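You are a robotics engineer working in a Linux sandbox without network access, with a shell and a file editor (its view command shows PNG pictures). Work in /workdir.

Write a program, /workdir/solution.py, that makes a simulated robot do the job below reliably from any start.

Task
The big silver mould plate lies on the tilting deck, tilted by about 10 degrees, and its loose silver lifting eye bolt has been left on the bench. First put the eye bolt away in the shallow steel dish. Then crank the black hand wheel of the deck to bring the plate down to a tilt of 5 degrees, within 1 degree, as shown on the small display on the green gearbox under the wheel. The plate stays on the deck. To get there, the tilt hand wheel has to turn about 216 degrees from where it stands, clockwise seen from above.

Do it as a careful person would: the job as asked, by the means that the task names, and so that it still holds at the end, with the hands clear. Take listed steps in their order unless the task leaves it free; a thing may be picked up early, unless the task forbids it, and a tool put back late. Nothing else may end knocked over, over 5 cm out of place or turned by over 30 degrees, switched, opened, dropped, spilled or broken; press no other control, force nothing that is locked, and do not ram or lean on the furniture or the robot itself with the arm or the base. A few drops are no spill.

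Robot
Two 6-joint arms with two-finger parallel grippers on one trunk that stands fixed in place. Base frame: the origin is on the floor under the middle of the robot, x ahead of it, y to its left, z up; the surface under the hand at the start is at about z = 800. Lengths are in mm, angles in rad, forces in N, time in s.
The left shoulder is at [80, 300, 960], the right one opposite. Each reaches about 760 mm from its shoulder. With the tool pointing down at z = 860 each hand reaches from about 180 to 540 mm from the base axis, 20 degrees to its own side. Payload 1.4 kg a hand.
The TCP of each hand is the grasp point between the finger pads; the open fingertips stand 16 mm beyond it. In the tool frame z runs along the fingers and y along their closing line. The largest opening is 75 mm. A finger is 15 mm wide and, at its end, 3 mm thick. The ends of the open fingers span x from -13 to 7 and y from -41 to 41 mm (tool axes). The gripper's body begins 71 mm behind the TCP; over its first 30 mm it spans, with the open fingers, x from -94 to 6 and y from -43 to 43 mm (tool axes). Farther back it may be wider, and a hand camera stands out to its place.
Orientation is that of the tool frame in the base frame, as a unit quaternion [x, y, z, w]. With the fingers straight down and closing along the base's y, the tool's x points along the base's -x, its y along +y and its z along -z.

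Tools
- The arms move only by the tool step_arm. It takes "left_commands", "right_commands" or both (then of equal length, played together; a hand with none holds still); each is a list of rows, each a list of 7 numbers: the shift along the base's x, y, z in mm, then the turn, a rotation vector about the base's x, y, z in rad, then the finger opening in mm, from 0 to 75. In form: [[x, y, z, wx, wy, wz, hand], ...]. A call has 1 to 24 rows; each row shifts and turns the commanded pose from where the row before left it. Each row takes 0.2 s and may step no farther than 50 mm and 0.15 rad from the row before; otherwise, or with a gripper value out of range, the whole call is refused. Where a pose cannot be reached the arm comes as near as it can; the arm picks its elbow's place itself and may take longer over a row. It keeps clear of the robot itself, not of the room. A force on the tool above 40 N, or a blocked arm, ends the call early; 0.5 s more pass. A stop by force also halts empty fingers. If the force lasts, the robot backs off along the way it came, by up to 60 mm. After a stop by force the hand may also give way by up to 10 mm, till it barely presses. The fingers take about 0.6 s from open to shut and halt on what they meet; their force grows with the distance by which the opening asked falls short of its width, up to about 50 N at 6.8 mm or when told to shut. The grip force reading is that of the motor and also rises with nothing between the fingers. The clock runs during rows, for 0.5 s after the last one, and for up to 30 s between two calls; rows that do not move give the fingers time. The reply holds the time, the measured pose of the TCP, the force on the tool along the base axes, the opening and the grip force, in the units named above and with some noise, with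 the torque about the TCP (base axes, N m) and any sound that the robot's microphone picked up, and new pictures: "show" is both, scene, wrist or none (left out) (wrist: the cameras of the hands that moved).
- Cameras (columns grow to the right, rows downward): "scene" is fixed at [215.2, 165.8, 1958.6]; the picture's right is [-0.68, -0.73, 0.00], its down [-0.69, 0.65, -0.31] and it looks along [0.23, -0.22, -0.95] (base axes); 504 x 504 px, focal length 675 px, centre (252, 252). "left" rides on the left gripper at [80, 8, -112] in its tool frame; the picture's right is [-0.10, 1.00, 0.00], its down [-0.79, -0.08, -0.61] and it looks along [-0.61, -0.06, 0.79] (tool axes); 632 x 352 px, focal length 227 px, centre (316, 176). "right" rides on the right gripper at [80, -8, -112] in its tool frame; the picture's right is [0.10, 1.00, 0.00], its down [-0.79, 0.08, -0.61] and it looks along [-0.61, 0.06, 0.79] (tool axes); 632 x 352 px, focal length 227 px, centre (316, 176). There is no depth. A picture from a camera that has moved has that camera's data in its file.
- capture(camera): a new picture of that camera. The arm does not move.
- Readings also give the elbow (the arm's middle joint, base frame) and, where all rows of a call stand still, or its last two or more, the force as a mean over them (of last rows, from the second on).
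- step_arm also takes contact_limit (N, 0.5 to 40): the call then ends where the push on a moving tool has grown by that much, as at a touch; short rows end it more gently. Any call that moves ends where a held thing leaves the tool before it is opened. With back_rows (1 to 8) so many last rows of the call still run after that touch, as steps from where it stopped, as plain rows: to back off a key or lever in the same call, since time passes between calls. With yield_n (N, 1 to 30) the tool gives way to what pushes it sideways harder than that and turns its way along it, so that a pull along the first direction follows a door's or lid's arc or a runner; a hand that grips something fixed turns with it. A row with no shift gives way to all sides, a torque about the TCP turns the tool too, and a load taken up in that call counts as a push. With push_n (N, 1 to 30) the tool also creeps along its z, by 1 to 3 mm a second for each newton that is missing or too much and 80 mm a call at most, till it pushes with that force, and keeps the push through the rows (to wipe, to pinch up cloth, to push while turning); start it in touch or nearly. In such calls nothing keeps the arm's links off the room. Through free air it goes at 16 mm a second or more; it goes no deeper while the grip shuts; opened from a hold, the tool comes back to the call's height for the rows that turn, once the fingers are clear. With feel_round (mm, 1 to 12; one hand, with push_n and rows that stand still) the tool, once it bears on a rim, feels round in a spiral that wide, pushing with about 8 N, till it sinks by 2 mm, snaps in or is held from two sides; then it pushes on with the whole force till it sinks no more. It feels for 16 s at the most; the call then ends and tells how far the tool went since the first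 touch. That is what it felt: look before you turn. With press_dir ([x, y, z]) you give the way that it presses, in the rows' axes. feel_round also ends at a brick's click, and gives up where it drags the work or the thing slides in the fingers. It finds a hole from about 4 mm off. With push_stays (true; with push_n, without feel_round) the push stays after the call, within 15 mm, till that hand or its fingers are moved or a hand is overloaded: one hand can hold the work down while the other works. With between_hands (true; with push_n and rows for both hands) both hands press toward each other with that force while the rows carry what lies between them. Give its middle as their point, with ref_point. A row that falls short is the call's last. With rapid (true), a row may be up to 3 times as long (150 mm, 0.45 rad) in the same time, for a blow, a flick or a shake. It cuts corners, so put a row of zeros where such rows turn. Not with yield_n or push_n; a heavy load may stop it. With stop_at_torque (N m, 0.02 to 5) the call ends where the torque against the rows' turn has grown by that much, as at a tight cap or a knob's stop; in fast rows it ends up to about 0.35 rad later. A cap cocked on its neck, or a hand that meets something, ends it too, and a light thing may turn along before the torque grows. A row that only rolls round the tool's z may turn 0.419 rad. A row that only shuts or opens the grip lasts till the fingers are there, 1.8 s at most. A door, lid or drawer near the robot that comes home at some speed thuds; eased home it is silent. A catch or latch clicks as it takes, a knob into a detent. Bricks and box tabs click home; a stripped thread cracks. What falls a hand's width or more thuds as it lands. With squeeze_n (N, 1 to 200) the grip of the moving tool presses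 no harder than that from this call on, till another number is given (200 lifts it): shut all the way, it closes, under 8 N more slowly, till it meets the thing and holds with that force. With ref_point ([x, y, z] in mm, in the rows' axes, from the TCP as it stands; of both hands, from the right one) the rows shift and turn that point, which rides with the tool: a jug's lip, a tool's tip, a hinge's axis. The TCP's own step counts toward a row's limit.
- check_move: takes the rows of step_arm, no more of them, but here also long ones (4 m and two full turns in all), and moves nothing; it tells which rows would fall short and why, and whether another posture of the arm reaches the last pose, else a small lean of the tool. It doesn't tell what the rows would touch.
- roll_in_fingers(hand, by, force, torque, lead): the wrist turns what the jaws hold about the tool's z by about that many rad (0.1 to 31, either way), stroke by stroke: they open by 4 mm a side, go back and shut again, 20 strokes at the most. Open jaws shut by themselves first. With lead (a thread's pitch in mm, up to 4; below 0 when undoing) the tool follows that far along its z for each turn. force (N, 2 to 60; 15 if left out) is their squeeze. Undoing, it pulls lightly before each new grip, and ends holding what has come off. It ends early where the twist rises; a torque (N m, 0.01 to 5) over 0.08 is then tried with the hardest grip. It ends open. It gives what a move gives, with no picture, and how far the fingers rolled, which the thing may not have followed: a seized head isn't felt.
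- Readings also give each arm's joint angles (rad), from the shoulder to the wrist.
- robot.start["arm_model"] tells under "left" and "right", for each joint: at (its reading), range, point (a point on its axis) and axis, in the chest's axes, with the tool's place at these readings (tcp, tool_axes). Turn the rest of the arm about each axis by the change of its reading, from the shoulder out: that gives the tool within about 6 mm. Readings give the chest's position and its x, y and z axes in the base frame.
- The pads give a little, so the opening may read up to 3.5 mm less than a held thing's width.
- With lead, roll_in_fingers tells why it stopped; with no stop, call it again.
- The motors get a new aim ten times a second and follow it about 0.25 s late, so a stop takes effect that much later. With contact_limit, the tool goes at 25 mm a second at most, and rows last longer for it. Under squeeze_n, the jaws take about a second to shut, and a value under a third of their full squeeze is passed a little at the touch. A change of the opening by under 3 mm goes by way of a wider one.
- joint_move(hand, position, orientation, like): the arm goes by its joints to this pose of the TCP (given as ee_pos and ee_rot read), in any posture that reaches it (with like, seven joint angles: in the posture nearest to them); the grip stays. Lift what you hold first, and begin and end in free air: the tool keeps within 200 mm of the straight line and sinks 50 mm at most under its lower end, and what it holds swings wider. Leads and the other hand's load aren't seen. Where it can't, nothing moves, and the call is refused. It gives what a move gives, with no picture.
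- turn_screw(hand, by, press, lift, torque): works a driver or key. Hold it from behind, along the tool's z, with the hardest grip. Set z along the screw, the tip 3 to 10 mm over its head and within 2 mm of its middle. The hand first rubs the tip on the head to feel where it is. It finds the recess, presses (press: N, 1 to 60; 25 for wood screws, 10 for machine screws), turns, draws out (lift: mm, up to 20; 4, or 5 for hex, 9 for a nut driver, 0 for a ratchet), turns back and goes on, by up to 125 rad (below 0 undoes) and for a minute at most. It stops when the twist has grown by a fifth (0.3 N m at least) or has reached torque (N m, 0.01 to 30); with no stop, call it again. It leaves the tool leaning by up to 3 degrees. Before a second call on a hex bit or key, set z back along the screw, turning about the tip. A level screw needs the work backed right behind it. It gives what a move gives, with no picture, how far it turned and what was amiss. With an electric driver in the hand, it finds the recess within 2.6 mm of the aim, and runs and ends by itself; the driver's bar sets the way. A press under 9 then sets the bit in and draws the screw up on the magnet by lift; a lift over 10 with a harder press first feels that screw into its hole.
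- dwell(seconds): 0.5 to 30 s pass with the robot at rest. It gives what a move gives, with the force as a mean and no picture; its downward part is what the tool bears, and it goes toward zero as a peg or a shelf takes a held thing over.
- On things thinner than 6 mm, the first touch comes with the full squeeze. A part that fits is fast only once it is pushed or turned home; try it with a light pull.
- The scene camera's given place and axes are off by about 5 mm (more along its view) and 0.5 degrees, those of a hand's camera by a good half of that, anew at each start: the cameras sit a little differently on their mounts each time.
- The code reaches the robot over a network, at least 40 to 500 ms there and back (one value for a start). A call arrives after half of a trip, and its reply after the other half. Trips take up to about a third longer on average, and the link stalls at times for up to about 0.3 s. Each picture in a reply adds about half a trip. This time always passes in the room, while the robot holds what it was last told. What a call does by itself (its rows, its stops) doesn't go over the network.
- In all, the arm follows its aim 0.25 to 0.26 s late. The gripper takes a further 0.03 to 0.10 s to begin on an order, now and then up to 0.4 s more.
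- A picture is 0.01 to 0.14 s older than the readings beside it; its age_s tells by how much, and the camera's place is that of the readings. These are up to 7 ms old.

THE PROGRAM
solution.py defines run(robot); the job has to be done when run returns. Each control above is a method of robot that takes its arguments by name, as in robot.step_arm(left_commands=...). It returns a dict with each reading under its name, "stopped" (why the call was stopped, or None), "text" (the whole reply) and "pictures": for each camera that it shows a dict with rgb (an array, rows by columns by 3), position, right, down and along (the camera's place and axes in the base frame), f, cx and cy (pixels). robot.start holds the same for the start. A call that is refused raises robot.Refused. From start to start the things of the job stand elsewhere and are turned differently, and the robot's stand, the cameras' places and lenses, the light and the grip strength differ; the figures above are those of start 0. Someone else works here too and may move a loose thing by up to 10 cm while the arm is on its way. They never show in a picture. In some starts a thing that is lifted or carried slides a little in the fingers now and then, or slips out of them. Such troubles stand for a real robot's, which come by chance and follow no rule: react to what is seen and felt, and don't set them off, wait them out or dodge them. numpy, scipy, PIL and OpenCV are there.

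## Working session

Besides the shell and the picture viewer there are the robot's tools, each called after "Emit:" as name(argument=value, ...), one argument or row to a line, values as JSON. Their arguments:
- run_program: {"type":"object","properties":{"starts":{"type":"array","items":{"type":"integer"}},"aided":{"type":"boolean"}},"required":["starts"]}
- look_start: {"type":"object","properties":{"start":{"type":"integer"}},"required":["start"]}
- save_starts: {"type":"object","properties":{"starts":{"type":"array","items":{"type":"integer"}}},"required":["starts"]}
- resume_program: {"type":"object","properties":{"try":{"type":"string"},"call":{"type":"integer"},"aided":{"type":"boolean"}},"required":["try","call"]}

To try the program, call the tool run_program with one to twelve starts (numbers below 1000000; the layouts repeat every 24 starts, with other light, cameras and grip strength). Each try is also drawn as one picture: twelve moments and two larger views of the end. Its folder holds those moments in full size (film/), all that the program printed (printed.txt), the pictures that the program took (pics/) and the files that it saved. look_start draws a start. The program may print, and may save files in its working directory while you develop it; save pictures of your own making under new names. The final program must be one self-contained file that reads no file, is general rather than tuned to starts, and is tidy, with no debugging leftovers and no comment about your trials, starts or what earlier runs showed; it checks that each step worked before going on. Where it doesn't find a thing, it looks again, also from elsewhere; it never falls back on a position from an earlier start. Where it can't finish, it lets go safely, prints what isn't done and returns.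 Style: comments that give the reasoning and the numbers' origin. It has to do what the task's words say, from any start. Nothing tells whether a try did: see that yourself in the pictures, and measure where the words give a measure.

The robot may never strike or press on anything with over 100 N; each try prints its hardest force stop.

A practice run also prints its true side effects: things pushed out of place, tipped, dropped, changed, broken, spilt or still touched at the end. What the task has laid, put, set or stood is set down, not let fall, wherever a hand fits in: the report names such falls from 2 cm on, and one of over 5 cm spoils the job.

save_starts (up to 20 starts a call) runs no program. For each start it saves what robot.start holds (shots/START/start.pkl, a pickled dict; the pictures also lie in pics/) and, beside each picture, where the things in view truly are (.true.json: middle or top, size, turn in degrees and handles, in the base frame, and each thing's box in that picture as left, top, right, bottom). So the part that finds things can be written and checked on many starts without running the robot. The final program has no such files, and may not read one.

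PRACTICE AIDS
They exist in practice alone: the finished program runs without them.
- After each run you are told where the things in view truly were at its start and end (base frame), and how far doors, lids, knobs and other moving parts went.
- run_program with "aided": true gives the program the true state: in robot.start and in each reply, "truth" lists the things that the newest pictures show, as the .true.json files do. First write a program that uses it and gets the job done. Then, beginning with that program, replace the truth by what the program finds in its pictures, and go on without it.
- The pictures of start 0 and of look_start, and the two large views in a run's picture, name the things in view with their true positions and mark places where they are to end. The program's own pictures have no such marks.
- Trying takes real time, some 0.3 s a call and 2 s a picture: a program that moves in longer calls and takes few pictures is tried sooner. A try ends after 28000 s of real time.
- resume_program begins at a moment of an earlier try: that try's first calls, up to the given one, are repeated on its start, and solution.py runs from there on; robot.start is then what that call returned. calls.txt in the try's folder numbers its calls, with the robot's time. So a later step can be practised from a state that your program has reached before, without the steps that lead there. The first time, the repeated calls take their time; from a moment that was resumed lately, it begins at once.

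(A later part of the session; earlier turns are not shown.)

```bash
cd /workdir; ls; ls runs | tail -20; wc -l src/*.py; cat runs/025_start20/printed.txt | tail -40; wc -l runs/025_start20/trace.txt
```

```text
dev
pics
runs
shots
solution.py
src
start0
view
023_start12
023_start14
023_start15
023_start16
023_start18
023_start19
023_start20
023_start21
023_start22
023_start23
024_start0
024_start19
024_start22
024_start3
024_start5
024_start6
025_start11
025_start20
025_start21
025_start4
   68 src/p0_head.py
  222 src/p1_vision.py
  278 src/p2_arm.py
  498 src/p3_job.py
   99 src/vision.py
 1165 total
staged [('bolt', [281.0, -106.0, 804.0], 118.0, 0), ('dish', [336.0, -59.0, 821.0], -164.0, 0)]
The right arm stopped in row 1 (right hand): the held thing left the tool; the commanded pose is now the measured one
87 runs/025_start20/trace.txt
```

```bash
cd /workdir; cat src/p0_head.py src/p1_vision.py
```

```text
"""Put the eye bolt into the steel dish, then crank the tilting deck to 5 degrees.

Lengths are in mm, angles in rad unless named as degrees, forces in N; all in the base frame.
The scene camera finds things to about 2 cm. The arms' readings are off by some degrees, so every
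grasp is finished with the hand's own camera, which is right relative to the fingers, and heights
are found by touch.
"""
import itertools

import cv2
import numpy as np
from scipy.spatial.transform import Rotation

GOAL_TILT = 5.0             # degrees, from the task
TASK_TURN = np.radians(-216)    # from the task; clockwise from above is negative
WHEEL_PER_TILT = 2 * np.pi / 7.5    # the gearbox's label gives 7.5 degrees of tilt a turn
BENCH_Z = 800.0
UP = np.array([0.0, 0.0, 1.0])

# Sizes of the things. Heights are over the bench.
EYE_RADIUS = 11.7           # to the middle of the eye's 8 mm wire
BOLT_LENGTH = 85.0
BOLT_MIDDLE = 26.5          # from the centre of the eye, which is 32 across
BOLT_GRIP = 41.0            # from the eye's centre: mid-shank, where a finger is clear of the eye
DISH_RIM, DISH_HEIGHT = 74.0, 42.0
DISH_FLOOR, DISH_FLOOR_HEIGHT = 62.0, 14.0  # things lie that high in it
WHEEL_RADIUS, WHEEL_HEIGHT = 76.0, 210.0
HUB_HEIGHT = 228.0          # the bright nut in the wheel's middle
CRANK_RADIUS = 60.0
HANDLE_HEIGHT = 287.0       # the bright screw on top of the handle
DISPLAY_OFFSET = np.array([-85.0, 0.0])     # from the wheel's axis; it faces the robot
DISPLAY_HEIGHT = 78.0

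TIP = np.array([-2.0, 0.0, 16.0])           # between the fingertips, in the tool frame


class Unfinished(Exception):
    """A step that can't be done, even after trying again."""


def heading(angle):
    return np.array([np.cos(angle), np.sin(angle), 0.0])


def bearing(vector):
    return np.arctan2(vector[1], vector[0])


def wrap(angle, period=2 * np.pi):
    return (angle + period / 2) % period - period / 2


def at_height(point, height):
    return np.array([point[0], point[1], BENCH_Z + height])


def apart(a, b):
    """Distance seen from above."""
    return np.hypot(a[0] - b[0], a[1] - b[1])


def rotation(vector):
    return cv2.Rodrigues(np.asarray(vector, float))[0]


def rotation_between(old, new):
    return Rotation.from_matrix(new @ old.T).as_rotvec()


# -------------------------------------------------------------------------------------- seeing

def shade(picture):
    """Log brightness: in it, contrasts are the same in dim and in bright light."""
    return np.log(picture["rgb"].astype(np.float32).mean(axis=2) + 10)


def sample(picture, image, points):
    """The image's values at a grid of points in the room, and which of them are in view."""
    ray = points - picture["position"]
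    scale = picture["f"] / np.maximum(ray @ picture["along"], 1.0)
    u = (picture["cx"] - 0.5 + scale * (ray @ picture["right"])).clip(-9, 2000).astype(np.float32)
    v = (picture["cy"] - 0.5 + scale * (ray @ picture["down"])).clip(-9, 2000).astype(np.float32)
    seen = (u >= 0) & (v >= 0) & (u <= image.shape[1] - 1) & (v <= image.shape[0] - 1)
    return cv2.remap(image, u, v, cv2.INTER_LINEAR, borderMode=cv2.BORDER_REPLICATE), seen


def square(half, step):
    """The two coordinates of a square grid round zero."""
    ticks = np.arange(-int(half / step), int(half / step) + 1) * step
    return np.meshgrid(ticks, ticks)


def level_grid(middle, half, step):
    x, y = square(half, step)
    return np.dstack([x, y, 0 * x]) + middle


def blur(image, sigma):
    return cv2.GaussianBlur(image, (0, 0), sigma)


def bump(x, width):
    return np.exp(-(x / width) ** 2)


def peak(score):
    return np.unravel_index(np.argmax(score), score.shape)


def correlate(image, kernel):
    return cv2.filter2D(image.astype(np.float32), -1, kernel.astype(np.float32),
                        borderType=cv2.BORDER_CONSTANT)


def match(image, pattern, inside, noise):
    """Normalised correlation with a pattern; contrast under the noise level counts for little."""
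    weight = inside / inside.sum()
    pattern = pattern - (weight * pattern).sum()
    pattern = pattern / np.sqrt((weight * pattern ** 2).sum())
    variance = correlate(image ** 2, weight) - correlate(image, weight) ** 2
    return correlate(image, weight * pattern) / np.sqrt(np.maximum(variance, 0) + noise ** 2)


def find_wheel(picture):
    """The wheel's axis and the top of its handle, from above: a black disc with a bright nut in
    its middle, and a bright screw one crank radius from that. None if they aren't seen."""
    image = shade(picture)
    points = level_grid(at_height((550, 0), HUB_HEIGHT), 400, 2.0)
    view, seen = sample(picture, image, points - (HUB_HEIGHT - WHEEL_HEIGHT) * UP)
    radius = np.hypot(*square(90, 2.0))
    light = np.clip(view - np.percentile(view[seen], 75), -1.0, -0.3)
    disc = match(light, radius > WHEEL_RADIUS, (radius > 16) & (radius < 88), 0.05)
    nut = match(sample(picture, image, points)[0], radius < 7, radius < 40, 0.05)
    score = np.minimum(cv2.dilate(disc, np.ones((7, 7))), nut) * seen
    if score.max() < 0.5:
        return None

    def spots(middle, height, half, size):
        near = level_grid(at_height(middle, height), half, 0.5)
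        r = np.hypot(*square(12, 0.5))
        return near, match(sample(picture, image, near)[0], bump(r, size), r < 1.8 * size, 0.1)

    near, score = spots(points[peak(score)], HUB_HEIGHT, 30, 6.5)
    hub = near[peak(score)]
    near, score = spots(hub, HANDLE_HEIGHT, 100, 5.0)
    score *= bump(np.linalg.norm((near - hub)[..., :2], axis=2) - CRANK_RADIUS, 12)
    return (hub, near[peak(score)]) if score.max() > 0.35 else None


def wire(distance, width):
    """Shade across round steel of that width: a highlight between two dark flanks."""
    return bump(distance, 0.27 * width) - 0.7 * bump(abs(distance) - 0.52 * width, 0.23 * width)


def find_bolt(picture, around, reach, expected=None):
    """The centre of the bolt's eye and the way its shank points, in the level plane of around,
    or None. A fainter sight is enough where it agrees with the expected one."""
    points = level_grid(around, reach + 70, 1.0)
    view, seen = sample(picture, shade(picture), points)
    ridges = np.clip(blur(view, 1.0) - blur(view, 3.0), -0.2, 0.2) * seen
    radius = np.hypot(*square(22, 1.0))
    eyes = match(ridges, wire(radius - EYE_RADIUS, 8), radius < 22, 0.02)
    eyes *= (eyes == cv2.dilate(eyes, np.ones((9, 9)))) & (np.hypot(*square(reach + 70, 1.0)) < reach)

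    along, across = (grid.ravel() for grid in np.meshgrid(np.arange(20, 64, 2), np.arange(-10, 11)))
    profiles = np.array([wire(across, 6), wire(across, 8)]).T       # sharp and soft pictures
    profiles = (profiles - profiles.mean(axis=0)) / profiles.std(axis=0) / len(across)
    yaws = np.radians(np.arange(0.0, 360.0, 2))

    def strips(row, column, farther):
        spots = column + 1j * row + np.outer(np.exp(1j * yaws), along + farther + 1j * across)
        return cv2.remap(ridges, np.float32(spots.real), np.float32(spots.imag), cv2.INTER_LINEAR)

    best, found = 0.52, None
    for index in np.argsort(-eyes, axis=None)[:15]:
        place = np.unravel_index(index, eyes.shape)
        # A line that goes on beyond the shank's end is an edge of something else.
        near, beyond = strips(*place, 0), strips(*place, 56)
        shanks = (near @ profiles - 0.5 * np.maximum(beyond @ profiles, 0)).max(axis=1)
        score = np.sqrt(np.maximum(eyes[place] * shanks / np.hypot(near.std(axis=1), 0.02), 0))
        if expected and apart(points[place], expected[0]) < 50:
            score += 0.14 * (abs(wrap(yaws - expected[1])) < 0.35)
        if score.max() > best:
            best, found = score.max(), (points[place], yaws[score.argmax()])
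    return found


def find_dish(picture, around, reach, least=0.35):
    """The middle of the dish: edges that run along two circles, its rim and its foot. None if it
    isn't seen."""
    image, step = shade(picture), 1.5
    x, y = square(95, step)
    close = picture["position"][2] < BENCH_Z + 500      # an error in height then changes its size
    best, found = least, None
    for rise in range(-24, 17, 8) if close else (0,):
        score = 0
        for size, height in ((DISH_RIM, DISH_HEIGHT), (DISH_FLOOR, 3)):
            points = level_grid(around + (rise + height) * UP, reach + 95, step)
            view, seen = sample(picture, image, points)
            gy, gx = np.gradient(blur(view, 0.8) - blur(view, 2.5), step)
            edges = (gx + 1j * gy) ** 2         # squared: light to dark counts as dark to light
            edges = edges / (abs(edges) + 0.008 ** 2) * seen
            ring = bump(np.hypot(x, y) - size, 3.0)
            ring = ring / ring.sum() * np.exp(2j * np.arctan2(y, x))
            score = score + (correlate(edges.real, ring.real) + correlate(edges.imag, ring.imag)) / 2
        # The hand wheel is as round and as large, but black inside.
        inside = np.hypot(x, y) < DISH_FLOOR
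        light = correlate(view > np.percentile(view[seen], 75) - 1.0, inside / inside.sum())
        score = score * (light > 0.3) * (np.hypot(*square(reach + 95, step)) < reach)
        if score.max() > best:
            best, found = score.max(), at_height(points[peak(score)], 0)
    return found


def find_handle(picture, top):
    """The top of the crank handle, seen from the side near where it is expected: a black club
    against the room. Its size in the picture gives its distance."""
    ray = top - picture["position"]
    sideways = heading(bearing(ray) + np.pi / 2)
    across, up = square(85, 0.7)
    points = top - 25 * UP + across[..., None] * sideways + up[..., None] * UP
    view, _ = sample(picture, shade(picture), points)
    view = np.clip(view - np.percentile(view, 60), -1.5, -0.3)
    near = (abs(across) < 40) & (abs(up) < 35)
    u, v = square(48, 0.7)
    best, found = 0.6, None
    for size, lean in itertools.product(1.025 ** np.arange(-8, 9), np.radians((-7, -3.5, 0, 3.5, 7))):
        x = (u * np.cos(lean) - v * np.sin(lean)) / size
        below = 25 - (u * np.sin(lean) + v * np.cos(lean)) / size
        outside = np.maximum(abs(x) - np.interp(below, (0, 9, 22, 62), (7, 10.3, 11, 6.3)), -below)
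        score = match(view, np.clip(outside, -0.7, 0.7), (outside < 6) & (below < 54), 0.05) * near
        if score.max() > best:
            best = score.max()
            seen = points[peak(score)] + 25 * size * UP
            found = picture["position"] + (seen - picture["position"]) / size
    return found


# The display's digits from 0 to 9, each 10 by 12 cells of 2 mm.
DIGITS = (
    "..+####+.....+##+.....+#####....######.......###...+#######...+#####..+########...+#####....+####+..",
    "..##++##+...####+....+##++##+..+##++##+.....+###...+##+++++...###+##+..########..+##++##+..+##+###+.",
    ".+#+..+#+..+#+##+....##+..+##..##+..+##.....####...##+.......+##..+++.......+#+..##+..+##..##+..+##.",
    ".##+..+##..+..##+.........+##.......+##....##+##...##+.......##+...........+##...##+..+##..##...+##.",
    ".##+..+##.....##+.........##+......+##....+#+.##...######+...##.+#++.......##+...+##..##+..##...+##.",
    ".##...+##.....##+........###.....+###.....#+..##...#######+..#######+.....+##.....+####+...##+..###.",
    ".##...+##.....##+.......###.......####...##...##...+++..+##..###..###.....##+....+##++##+..+#######.",
    ".##...+##.....##+.....+##+..........+##.+#+..+##+.......+##..##+..+##....+##.....##...+##...+##++##.",
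    ".##+..+#+.....##+....+##+......++...+##.#########+......+##..##+..+##....##+....+##...+##.......+##.",
    ".##+..##+.....##+....###......+##+..+##.+++++###+.+##+..###..##+..+##....##.....+##+..+##..+#+..##+.",
    ".+######...########.+########..#######+......+##...#######+..+######+...+##......###++##+..#######..",
    "..+###+....########.+########..+#####+.......+##...+#####+....+####+....+##......+#####+...+#####+..",
)


def read_display(picture, middle):
    """The tilt in degrees that the display near middle shows, or None if it can't be made out."""
    image = picture["rgb"].mean(axis=2).astype(np.float32) / 255
    cells = np.array([["#+.".index(cell) / 2 for cell in row] for row in DIGITS], np.float32)
    glyphs = np.hsplit(blur(cv2.resize(cells, None, fx=2, fy=2), 0.5), 10)

    # A pale window, 75 by 30 in a black frame, that reads "d.d" and a degree sign.
    x, y = square(42, 1.0)
    window = ((abs(x) < 37.5) & (abs(y) < 15)) * (1 - bump(np.hypot(x + 7, y - 9.5), 3)
                                                  - bump(np.hypot(x - 24.5, y + 7) - 4, 1.3))
    columns = (10, 39)
    for column in columns:
        window[30:54, column:column + 20] *= np.mean(glyphs, axis=0)

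    x, y = square(90, 1.0)
    best, face = 0.6, None
    for size, lean in itertools.product(1.04 ** np.arange(-5, 6), np.radians(np.arange(-12, 9, 3))):
        turned = size * rotation([lean, 0, 0])
        points = middle - x[..., None] * turned[:, 1] - y[..., None] * turned[:, 2]
        view = sample(picture, image, points)[0]
        score = match(view, window[23:62], np.ones((39, 85)), 0.01)[42:-42, 42:-42]
        if score.max() > best:
            row, column = peak(score)
            best, face = score.max(), view[row + 27:row + 57, column:column + 85]
    if face is None:
        return None
    tenths = 0
    for column in columns:
        scores = [cv2.matchTemplate(face[:, column - 3:column + 23], glyph, cv2.TM_CCOEFF_NORMED).max()
                  for glyph in glyphs]
        second, first = np.sort(scores)[-2:]
        if first < 0.75 or first - second < 0.03:
            return None
        tenths = 10 * tenths + int(np.argmax(scores))
    return tenths / 10
```

```bash
cd /workdir; cat src/p2_arm.py
```

```text
# ------------------------------------------------------------------------------------ the arms

def stance(tip, yaw, pitch):
    """A pose with level jaws: where the fingertips are, the way the hand's camera faces, and how
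    far the fingers are swung forward from straight down."""
    return np.array([*tip, yaw, pitch], float)


def raised(pose, by):
    return pose + [0, 0, by, 0, 0]


def backed(pose, by):
    return pose + [*(-by * heading(pose[3])), 0, 0]


def tool_pose(pose):
    """TCP and tool axes of a stance."""
    axes = rotation(pose[3] * UP) @ rotation([0, -pose[4], 0]) @ np.diag([-1.0, 1.0, -1.0])
    return pose[:3] - axes @ TIP, axes


def between(first, last, shift, turn):
    """Stances after first up to last, in steps of at most that shift and turn."""
    change = last - first
    n = int(max(np.linalg.norm(change[:3]) / shift, np.linalg.norm(change[3:]) / turn)) + 1
    return [first + change * k / n for k in range(1, n + 1)]


class Chain:
    """Kinematics of one arm, from the robot's own model of it."""
    JOINTS = [0, 1, 3, 4, 5, 6]     # the model's third joint is a fixed stand-in
    STIFFNESS = np.array([80e3, 80e3, 80e3, 20e3, 10e3, 10e3])     # N mm per rad of lag

    def __init__(self, start, side):
        model, chest = start["arm_model"][side], np.array(start["chest position"])
        self.home, self.limits, points, axes = (
            np.array(model[key])[self.JOINTS] for key in ("at", "range", "point", "axis"))
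        self.points = points + chest
        self.axes = axes / np.linalg.norm(axes, axis=1, keepdims=True)
        self.tcp = np.array(model["tcp"]) + chest
        self.tool = Rotation.from_matrix(np.array(model["tool_axes"]).T).as_matrix()

    def pressing(self, q, force):
        """The command at which the soft joints, held at q, press with that force at the TCP."""
        return self.forward(q + self.forward(q)[3][:3].T @ force / self.STIFFNESS)[:2]

    def forward(self, q):
        """TCP, tool axes, a point on each joint's axis, and the Jacobian (shift over turn)."""
        turn, shift, points, axes = np.eye(3), np.zeros(3), [], []
        for point, axis, angle in zip(self.points, self.axes, q - self.home):
            points.append(turn @ point + shift)
            axes.append(turn @ axis)
            turn = turn @ rotation(axis * angle)
            shift = points[-1] - turn @ point
        tcp, points, axes = turn @ self.tcp + shift, np.array(points), np.array(axes)
        return tcp, turn @ self.tool, points, np.vstack([np.cross(axes, tcp - points).T, axes.T])

    def inverse(self, tcp, axes, q=None):
        """Joint angles for a pose by damped Newton steps, or None if it is out of reach."""
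        q = self.home if q is None else q
        weight = np.array([1, 1, 1, 200, 200, 200])     # a turn counts at the hand's length
        for _ in range(25):
            now, now_axes, _, jacobian = self.forward(q)
            error = weight * np.r_[tcp - now, rotation_between(now_axes, axes)]
            if np.linalg.norm(error) < 0.5:
                return q
            jacobian = weight[:, None] * jacobian
            step = np.linalg.solve(jacobian.T @ jacobian + 100 * np.eye(6), jacobian.T @ error)
            q = np.clip(q + step * min(1, 0.5 / abs(step).max()), *self.limits.T)
        return None

    def slack(self, q):
        """How far the nearest joint is from its stop. The elbow (third) needs more room than the
        others: nearly straight, it takes a large angle to gain a little reach."""
        room = np.minimum(q - self.limits[:, 0], self.limits[:, 1] - q)
        return (room - [0, 0, 0.3, 0, 0, 0]).min()

    def spheres(self, q, opening):
        """Centres and radii of balls that cover fingers, gripper, camera, wrist and forearm."""
        tcp, axes, points, _ = self.forward(q)
        balls = [(-45, 0, -120, 32), (-45, 0, -160, 32), (80, 0, -112, 22), (30, 0, -112, 10)]
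        for side, (x, out, z, radius) in itertools.product((1, -1), (
                (-3, 1, 11, 5), (-14, 3, -2, 8), (0, 3, -2, 7), (-28, 6, -22, 12),
                (-3, 6, -22, 10), (-50, 9, -45, 15), (-74, 12, -68, 20), (-12, 12, -68, 20))):
            balls.append((x, side * (opening / 2 + out), z, radius))
        balls = np.array(balls, float)
        wrist = tcp + axes @ [-45, 0, -165]
        links = [wrist + 1.4 * (points[4] - wrist), points[3], (2 * points[3] + points[2]) / 3]
        return np.vstack([tcp + balls[:, :3] @ axes.T, links]), np.r_[balls[:, 3], 38, 42, 40]


class Arm:
    """One arm: its readings, and the pose it is commanded to, which the rows are counted from."""

    def __init__(self, robot, side):
        self.robot, self.side = robot, side
        self.chain = Chain(robot.start, side)
        self.grip = 75.0
        self.read(robot.start)
        self.start_from_here()

    def read(self, reply):
        self.tcp = np.array(reply[f"{self.side}_ee_pos"], float)
        self.axes = Rotation.from_quat(reply[f"{self.side}_ee_rot"]).as_matrix()
        self.tip = self.tcp + self.axes @ TIP
        self.q = np.array(reply[f"{self.side}_joint angles"])[Chain.JOINTS]
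        self.force = np.array(reply[f"{self.side}_wrist_force"])
        self.opening = reply[f"{self.side}_opening"]

    def read_stance(self):
        yaw = bearing(self.axes[:, 1]) - np.pi / 2
        outward = self.outward(self.tip)
        pitch = np.arctan2(self.axes[:, 2] @ heading(yaw), -self.axes[2, 2])
        return stance(self.tip, outward + wrap(yaw - outward), pitch)

    def start_from_here(self):
        self.aim, self.pose = (self.tcp, self.axes), self.read_stance()

    def outward(self, point):
        """The yaw at which the hand faces straight away from its shoulder."""
        return bearing(point - self.chain.points[0])

    def follow(self, poses):
        """A row for each (TCP, axes), more where one would be too long. False after a stop."""
        rows = []
        for tcp, axes in poses:
            shift, turn = tcp - self.aim[0], rotation_between(self.aim[1], axes)
            n = int(max(np.linalg.norm(shift) / 48, np.linalg.norm(turn) / 0.145)) + 1
            rows += [[*(shift / n).tolist(), *(turn / n).tolist(), float(self.grip)]] * n
            self.aim = tcp, axes
        for first in range(0, len(rows), 24):
            reply = self.robot.step_arm(**{f"{self.side}_commands": rows[first:first + 24]})
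            self.read(reply)
            if reply["stopped"]:
                print(f"The {self.side} arm {reply['stopped']}")
                self.start_from_here()      # a stop sets the command to the measured pose
                return False
        return True

    def move(self, *stances, speed=150.0):
        """Straight lines through the stances, at that many mm/s (a row takes 0.2 s)."""
        path = []
        for goal in stances:
            path += between(self.pose, goal, speed * 0.2, 0.12)
            self.pose = goal
        return self.follow([tool_pose(pose) for pose in path])

    def shift(self, by, speed=75.0):
        return self.move(self.pose + [*by, 0, 0], speed=speed)

    def settle(self, tip, within=2.5):
        """The soft joints come to rest off their command: add what is missing to it."""
        for _ in range(3):
            if np.linalg.norm(tip - self.tip) < within:
                break
            if not self.shift(np.clip(0.8 * (tip - self.tip), -12, 12)):
                return False
        return True

    def rise_to(self, z):
        return self.tip[2] > z - 10 or self.shift((z - self.tip[2]) * UP)

        self.grip = opening
        self.follow([self.aim] * 3)

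    def look(self):
        return self.robot.capture(camera=self.side)["pictures"][self.side]

    def touch_down(self, lowest):
        """Sinks in 4 mm steps to a touch, then takes the command back to it. Joint friction can make
        the tool stay behind, and it can feign a force; only a touch does both. The farther behind,
        the less force is asked for. False if nothing was met above lowest."""
        behind = 0.0
        while self.tip[2] > lowest:
            before = self.tip[2]
            if not self.shift(-4 * UP):
                return False
            sunk = before - self.tip[2]
            behind = behind + 4 - sunk if sunk < 1.5 else 0.0
            if behind > 2.5 and self.force[2] > 7.5 - 0.35 * behind:
                return self.shift((behind - 2) * UP)
        return False


# ------------------------------------------------------------------------------ keeping clear

class Room:
    """Where the things stand, as far as they have been seen, and how the arms keep clear of them."""

    # Boxes round the fixed parts, from the foot of the wheel's axis.
    BOXES = (((-90, -60, 0), (55, 60, 108)),        # gearbox
             ((-90, 40, 0), (560, 900, 80)),        # deck and its base
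             ((-50, 98, 0), (560, 850, 190)),       # mould plate: its foot,
             ((-20, 98, 0), (560, 850, 235)),       # the corner by the wheel,
             ((-50, 200, 0), (560, 850, 235)),      # the one beyond
             ((90, 98, 0), (560, 850, 320)))        # and its raised back

    def __init__(self):
        self.wheel = self.crank_angle = self.dish = None

    def handle(self, turn=0.0):
        """The top of the crank handle, now or after that turn."""
        return at_height(self.wheel + CRANK_RADIUS * heading(self.crank_angle + turn), HANDLE_HEIGHT)

    def distance(self, points, handle, dish):
        """From each point to the nearest fixed part, and to handle and dish if they are to count."""
        if self.wheel is None:
            return np.full(len(points), 1000.0)
        local = points - at_height(self.wheel, 0)
        height = local[:, 2]
        gaps = []
        for low, high in self.BOXES:
            outside = np.maximum(low - local, local - high)
            gaps.append(np.linalg.norm(np.maximum(outside, 0), axis=1)
                        + np.minimum(outside.max(axis=1), 0))
        cylinders = [(self.wheel, 20, 0, HUB_HEIGHT),
                     (self.wheel, WHEEL_RADIUS, WHEEL_HEIGHT - 15, WHEEL_HEIGHT + 5)]
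        if handle:
            cylinders.append((self.handle(), 11, WHEEL_HEIGHT, HANDLE_HEIGHT + 10))
        for axis, radius, low, high in cylinders:
            gaps.append(np.hypot(np.maximum(apart(points.T, axis) - radius, 0),
                                 height - np.clip(height, low, high)))
        if dish and self.dish is not None:
            wall = np.clip(height, 0, DISH_HEIGHT)
            radius = np.interp(wall, (0, DISH_HEIGHT), (DISH_FLOOR, DISH_RIM))
            gaps.append(np.hypot(apart(points.T, self.dish) - radius, height - wall))
        return np.min(gaps, axis=0)

    def clearance(self, arm, stances, opening, handle=True, dish=True):
        """Least gap between arm and room over the stances, and least slack of the joints."""
        gap, slack, q = np.inf, np.inf, None
        for pose in stances:
            q = arm.chain.inverse(*tool_pose(pose), q)
            if q is None:
                return -np.inf, -np.inf
            centres, radii = arm.chain.spheres(q, opening)
            gap = min(gap, (self.distance(centres, handle, dish) - radii).min())
            slack = min(slack, arm.chain.slack(q))
        return gap, slack

    def risk(self, arm, stances, opening, handle=True):
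        """Zero with 25 mm of room (the scene camera's error) and 0.3 rad of joint travel to spare.
        A mm short counts 1, and 4 once it gets tight; a sure collision is out of the question."""
        gap, slack = self.clearance(arm, stances, opening, handle)
        if gap < -8:
            return np.inf
        return max(25 - gap, 0) + 3 * max(8 - gap, 0) + 80 * max(0.3 - slack, 0)

    def route(self, arm, goal):
        """The corners of the first of some simple ways that keeps clear, else of the clearest; None
        if all collide. The dish doesn't count: the hands travel above its rim."""
        start = arm.pose
        middle = (start + goal) / 2
        middle[2] = max(start[2], goal[2])
        back = np.r_[-heading(arm.outward(middle[:3])), 0, 0]
        routes = [[], [middle], [np.r_[start[:2], middle[2], start[3:]], middle],
                  [np.r_[start[:2], middle[2], goal[3:]]], [np.r_[goal[:2], middle[2], start[3:]]]]
        routes += [[middle + [-by, 0, 0, 0, 0]] for by in (50, 110)]
        routes += [[raised(start + by * back, lift), raised(goal + by * back, lift)]
                   for by, lift in ((50, 0), (0, 50), (100, 30))]
        enough = min(25, self.clearance(arm, [start, goal], arm.grip, dish=False)[0] - 3)
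        best, choice = min(enough, 0), None
        for route in routes:
            corners = [start, *route, goal]
            path = [pose for a, b in zip(corners, corners[1:]) for pose in between(a, b, 25, 0.2)]
            gap, _ = self.clearance(arm, path, arm.grip, dish=False)
            if gap >= best:
                best, choice = gap, corners[1:]
            if gap >= enough:
                break
        return choice

    def travel(self, arm, goal):
        route = self.route(arm, goal)
        return route is not None and arm.move(*route)
```

```bash
cd /workdir; sed -n 1,290p src/p3_job.py
```

```text
# ------------------------------------------------------------------------------ looking around

class Station:
    """The robot at the bench: both arms and what is known of the room."""

    def __init__(self, robot):
        self.robot = robot
        self.arms = self.left, self.right = Arm(robot, "left"), Arm(robot, "right")
        self.room = Room()

    def scene(self):
        return self.robot.capture(camera="scene")["pictures"]["scene"]

    def park(self, arm, swing=0.0):
        """Draws a hand in toward its shoulder, clear of the work and of the scene camera's view."""
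        yaw = (0.3 + swing) * (1 if arm is self.left else -1)
        rest = stance(at_height(arm.chain.points[0] + 240 * heading(yaw), 130), yaw, 0.0)
        for _ in range(3):
            if np.allclose(arm.pose, rest) or self.room.travel(arm, rest):
                return
        raise Unfinished(f"the {arm.side} hand can't be drawn back")

    def views(self, spots):
        """Pictures for a search, each with the middle of the bench that it shows: from the scene
        camera, again with the arms elsewhere, then from the right hand held over each spot."""
        for swing in (0.0, 0.5):
            for arm in self.arms:
                self.park(arm, swing)
            yield self.scene(), at_height((480, -130), 0), 400
        for spot in spots:
            pose = stance(spot, self.right.outward(spot), 0.2)
            if self.room.risk(self.right, [pose], 75) < 20 and self.room.travel(self.right, pose):
                yield self.right.look(), at_height(spot + 40 * heading(pose[3]), 0), 220

    def locate_wheel(self):
        # Held higher than the handle, the hand is safe before anything has been found.
        spots = [at_height((380, y), HANDLE_HEIGHT + 60) for y in (-150, -30)]
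        for picture, _, _ in self.views(spots):
            seen = find_wheel(picture)
            if seen:
                self.room.wheel, self.room.crank_angle = seen[0], bearing(seen[1] - seen[0])
                return
        raise Unfinished("the hand wheel is nowhere to be seen")


# -------------------------------------------------------------------------------- the eye bolt

class BoltStep:
    """Puts the eye bolt into the dish, with the right hand: the deck fills the bench on the left."""

    LOOK, HOVER = 60.0, 22.0    # fingertips over the bench at the first and last look from above
    CARRY = DISH_HEIGHT + 13    # clear of the rim, yet with little way to fall
    OPENING = 36.0              # 14 mm to spare on each side of the shank
    RELEASE = 24.0              # frees the shank without sweeping into the dish's wall
    SHANK = 5.0, 10.0           # openings that mean the 8 mm shank is between the soft pads

    def __init__(self, station):
        self.station, self.room, self.arm = station, station.room, station.right
        self.bolt = None            # its eye and the way its shank points, as last seen or laid
        self.bench = BENCH_Z + 6    # by the readings, which miss the arm's sag; a touch corrects it
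        self.crowded = self.room_made = False

    def run(self):
        for attempts_left in reversed(range(10)):
            self.locate()
            # Lying in the dish, its middle can't get 50 mm off centre; outside, it is 70 at least.
            if apart(self.middle(), self.room.dish) < 60:
                return
            if not attempts_left:
                raise Unfinished("the eye bolt could not be picked up and carried")
            try:
                if self.finger_room() < 20 and not self.room_made:      # a finger flares by 18 mm
                    self.make_room()
                elif self.pick():
                    self.place()
            finally:
                self.let_go()

    def middle(self):
        return self.bolt[0] + BOLT_MIDDLE * heading(self.bolt[1])

    def grip_spot(self, yaw):
        """Where the fingertips go. Swung forward, they reach lowest with their rear corners, so they
        stand a third of their width ahead of the place to be gripped."""
        return self.bolt[0] + BOLT_GRIP * heading(self.bolt[1]) + 5 * heading(yaw)

    def finger_room(self):
        """How far outside the dish's rim the nearer fingertip would come down beside the shank."""
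        eye, along = self.bolt
        return min(apart(eye + BOLT_GRIP * heading(along) + self.OPENING / 2 * heading(along + side),
                         self.room.dish) for side in (-np.pi / 2, np.pi / 2)) - DISH_RIM

    def holds(self):
        return self.SHANK[0] < self.arm.opening < self.SHANK[1]

    def locate(self):
        """Finds dish and bolt afresh: either may have been moved."""
        spots = [at_height(self.room.wheel[:2] + offset, 110) for offset in
                 ((-130, -240), (-270, -130), (-230, 0), (-40, -340), (-270, -330))]
        if self.room.dish is not None:
            spots.insert(0, at_height(self.room.dish, 110))
        dish = bolt = None
        for picture, around, reach in self.station.views(spots):
            dish = find_dish(picture, around, reach) if dish is None else dish
            bolt = bolt or find_bolt(picture, around + 5 * UP, reach, self.bolt)
            if bolt and dish is not None:
                self.bolt, self.room.dish = bolt, dish
                return
        raise Unfinished(f"the {'dish' if bolt else 'eye bolt'} is nowhere to be seen")

    def dish_below(self):
        """The dish, seen from over it. The fingers hide a part, so a fainter sight is enough."""
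        return find_dish(self.arm.look(), np.r_[self.room.dish[:2], self.bench], 130, least=0.27)

    def plan_placing(self, pitch, ahead=0.0, yaw_now=None):
        """Cost and stance that lay a bolt in the dish whose middle is that far ahead of the
        fingertips. Tipping the bolt costs most, then missing the centre, then turning the hand."""
        arm, dish = self.arm, self.room.dish
        outward, away = arm.outward(dish), heading(bearing(dish - self.room.wheel))
        yaw_now = outward if yaw_now is None else yaw_now
        options = [(50 * abs(tip) + 0.5 * aside + 4 * abs(outward + swing - yaw_now) + 3 * abs(swing),
                    outward + swing, tip, aside)
                   for swing in (0, -0.4, 0.4, -0.8, 0.8, 1.2)
                   for tip in (0, 0.15, 0.3, -0.15) for aside in (0, 10)]
        best, choice = np.inf, None
        for cost, yaw, tip, aside in sorted(options):
            if cost >= best:
                break
            spot = at_height(dish + aside * away - ahead * heading(yaw), DISH_FLOOR_HEIGHT)
            pose = stance(spot, yaw, pitch + tip)
            cost += self.room.risk(arm, [pose, raised(pose, 50)], self.RELEASE)
            if cost < best:
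                best, choice = cost, pose
        return best, choice

    def plan_grasp(self):
        """A stance astride the shank, at a pitch that also suits the dish; None if there is none.
        The jaws turn a bolt straight that lies askew by 0.3 rad."""
        arm, along = self.arm, self.bolt[1]
        outward = arm.outward(self.middle())
        best, choice = np.inf, None
        for pitch in (0.35, 0.2, 0.5, 0.05, 0.63):
            later = self.plan_placing(pitch)[0] + 15 * abs(pitch - 0.3)
            for flip, skew in itertools.product((0, np.pi), (0, -0.3, 0.3)):
                swing = wrap(along + flip + skew - outward)
                cost = later + 2 * abs(swing) + 25 * abs(skew)
                if cost < best and abs(swing) < 2.1:
                    pose = stance(at_height(self.grip_spot(outward + swing), 0), outward + swing, pitch)
                    cost += self.room.risk(arm, [pose, raised(pose, self.LOOK)], self.OPENING)
                    if cost < best:
                        best, choice = cost, pose
        return choice

    def make_room(self):
        """The dish stands too near the bolt for a finger to get in between. Shut fingers, dipped into
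        it, draw it away by 35 mm at most, and only once: it has to stay within 5 cm of its place."""
        arm, room = self.arm, self.room
        by = min(35, 35 - self.finger_room())
        away = bearing(room.dish - self.grip_spot(self.bolt[1]))
        pose = self.plan_placing(0.35)[1]
        arm.grip = 0
        if pose is None or not room.travel(arm, raised(pose, self.LOOK - DISH_FLOOR_HEIGHT + 6)):
            return
        dish = self.dish_below()
        if dish is None or apart(dish, room.dish) > 50:
            return
        self.room_made = True
        dipped = np.r_[dish[:2], self.bench + (DISH_FLOOR_HEIGHT + DISH_HEIGHT) / 2]
        for way in map(heading, away + np.array([0, 0.5, -0.5, 1.0, -1.0])):
            end = dipped + (DISH_RIM - 14 + by) * way       # less the wall and half a finger
            if (room.distance(np.array([dish + by * way]), False, False)[0] > DISH_RIM
                    and room.clearance(arm, [stance(end, *pose[3:])], 0, dish=False)[0] > 5):
                for target in (np.r_[dish[:2], arm.tip[2]], dipped, end, dipped + by * way):
                    if not (arm.shift(target - arm.tip, speed=50) and arm.settle(target, 4)):
                        break
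                return

    def sight_bolt(self):
        """Looks at the bench round the fingers, and notes if a fingertip would come down on the
        dish. False if the bolt isn't seen."""
        picture, around = self.arm.look(), np.r_[self.arm.tip[:2], self.bench]
        seen = find_bolt(picture, around + 5 * UP, 160, self.bolt)
        dish = find_dish(picture, around, 170)
        if seen:
            self.bolt = seen
        if dish is not None:
            self.room.dish = dish
        self.crowded = dish is not None and self.finger_room() < 6
        return seen is not None

    def pick(self):
        """Closes in and looks by turns, since bolt or dish may be moved meanwhile, till the fingertips
        stand on the bench astride the shank; then shuts them. True if the bolt is held."""
        arm = self.arm
        arm.grip = self.OPENING
        plan, planned_along, height = None, 0.0, self.LOOK
        for step in range(14):
            turned = wrap(self.bolt[1] - planned_along)
            if plan is None or apart(self.grip_spot(plan[3]), plan) > 30 or abs(turned) > 0.3:
                plan, planned_along, height = self.plan_grasp(), self.bolt[1], self.LOOK
                if plan is None and step == 0:
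                    raise Unfinished("the eye bolt lies where the hand can't get at it")
                arrived = (plan is not None and arm.rise_to(self.bench + height)
                           and self.room.travel(arm, raised(plan, self.bench - BENCH_Z + height)))
            else:
                arrived = self.close_in(plan[3] + turned, plan[4], height)
            if not arrived:
                return False
            seen = self.sight_bolt()
            if not seen and height > 0:     # from higher up, the fingers hide other places
                height = self.LOOK
                seen = arm.shift((self.bench + height + 35 - arm.tip[2]) * UP) and self.sight_bolt()
                if not seen:
                    return False
            if self.crowded:
                return False
            miss = rotation(-self.bolt[1] * UP) @ (self.grip_spot(arm.pose[3]) - arm.tip)
            # On the bench the fingers may hide the bolt: then shutting them will tell.
            if height == 0 and (not seen or (abs(miss[0]) < 9 and abs(miss[1]) < 8)):
                arm.set_grip(0)
                return self.holds() and abs(arm.tip[2] - self.bench) < 6
            height = self.HOVER if height == self.LOOK or apart(miss, (0, 0)) > 18 else 0
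        return False

    def close_in(self, yaw, pitch, height):
        """To that height over the grip spot; at 0, down to a touch. The hand moves sideways no
        lower than 12 mm, where the fingertips pass over the bolt."""
        arm = self.arm
        target = np.r_[self.grip_spot(yaw)[:2], self.bench + max(height, 12)]
        if not (arm.rise_to(self.bench + 18)
                and arm.move(stance(arm.pose[:3] + target - arm.tip, yaw, pitch), speed=75)
                and arm.settle(target)):
            return False
        if height > 0:
            return True
        if not arm.touch_down(BENCH_Z - 20) or arm.tip[2] > BENCH_Z + 25:
            return False
        self.bench = arm.tip[2]
        return True

    def lift(self):
        """Up to carrying height. Where there is room it slants away from the robot, so that a bolt
        that slips falls on the bench and not over its front edge."""
        arm, here = self.arm, self.arm.read_stance()
        for inward in (40, 20, 0):
            rise = np.array([inward, 0, self.CARRY])
            if inward == 0 or (apart(self.middle() + 0.8 * rise, self.room.dish) > DISH_RIM + 50
                               and self.room.risk(arm, [here + [*rise, 0, 0]], arm.opening) < 10):
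                return arm.shift(rise) and self.holds()

    def carry(self, goal):
        """To the goal's height and over to it in short legs, each of which makes up for what the arm
        has sagged or risen. False if the bolt is lost or something is in the way."""
        arm = self.arm
        above = np.r_[arm.tip[:2], goal[2]]
        if not (arm.settle(above, 4) and self.holds()):
            return False
        corners = self.room.route(arm, goal)
        if corners is None:
            return False
        for first, last in zip([arm.read_stance(), *corners], corners):
            for leg in between(first, last, 70, 0.4):
                if not (arm.move(raised(leg, arm.pose[2] - arm.tip[2]), speed=120) and self.holds()):
                    return False
        return arm.settle(goal[:3], 4) and self.holds()

    def place(self):
        """Carries the bolt over the dish, makes sure that the dish is still there, and lowers the
        bolt till it rests on the floor."""
        arm = self.arm
        yaw, pitch = arm.pose[3:]
        ahead = (self.middle() - arm.tip) @ heading(yaw)
        flip = np.pi * (np.cos(self.bolt[1] - yaw) < 0)
        if not self.lift():
            return
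        lifted = stance(np.r_[arm.tip[:2], self.bench + self.CARRY], yaw, pitch)
        seen_from_above = False
        for _ in range(7):
            plan = self.plan_placing(pitch, ahead, arm.pose[3])[1]
            if plan is None:
                break
            tipped = plan[4] - pitch        # one end of the bolt then hangs lower
            plan[2] = lifted[2] + BOLT_LENGTH / 2 * abs(tipped) - ahead * tipped
            if not self.carry(plan):
                return
            dish = self.dish_below()
            if dish is None and not seen_from_above:
                # Back to where it came from, so that the scene camera has a free view.
```

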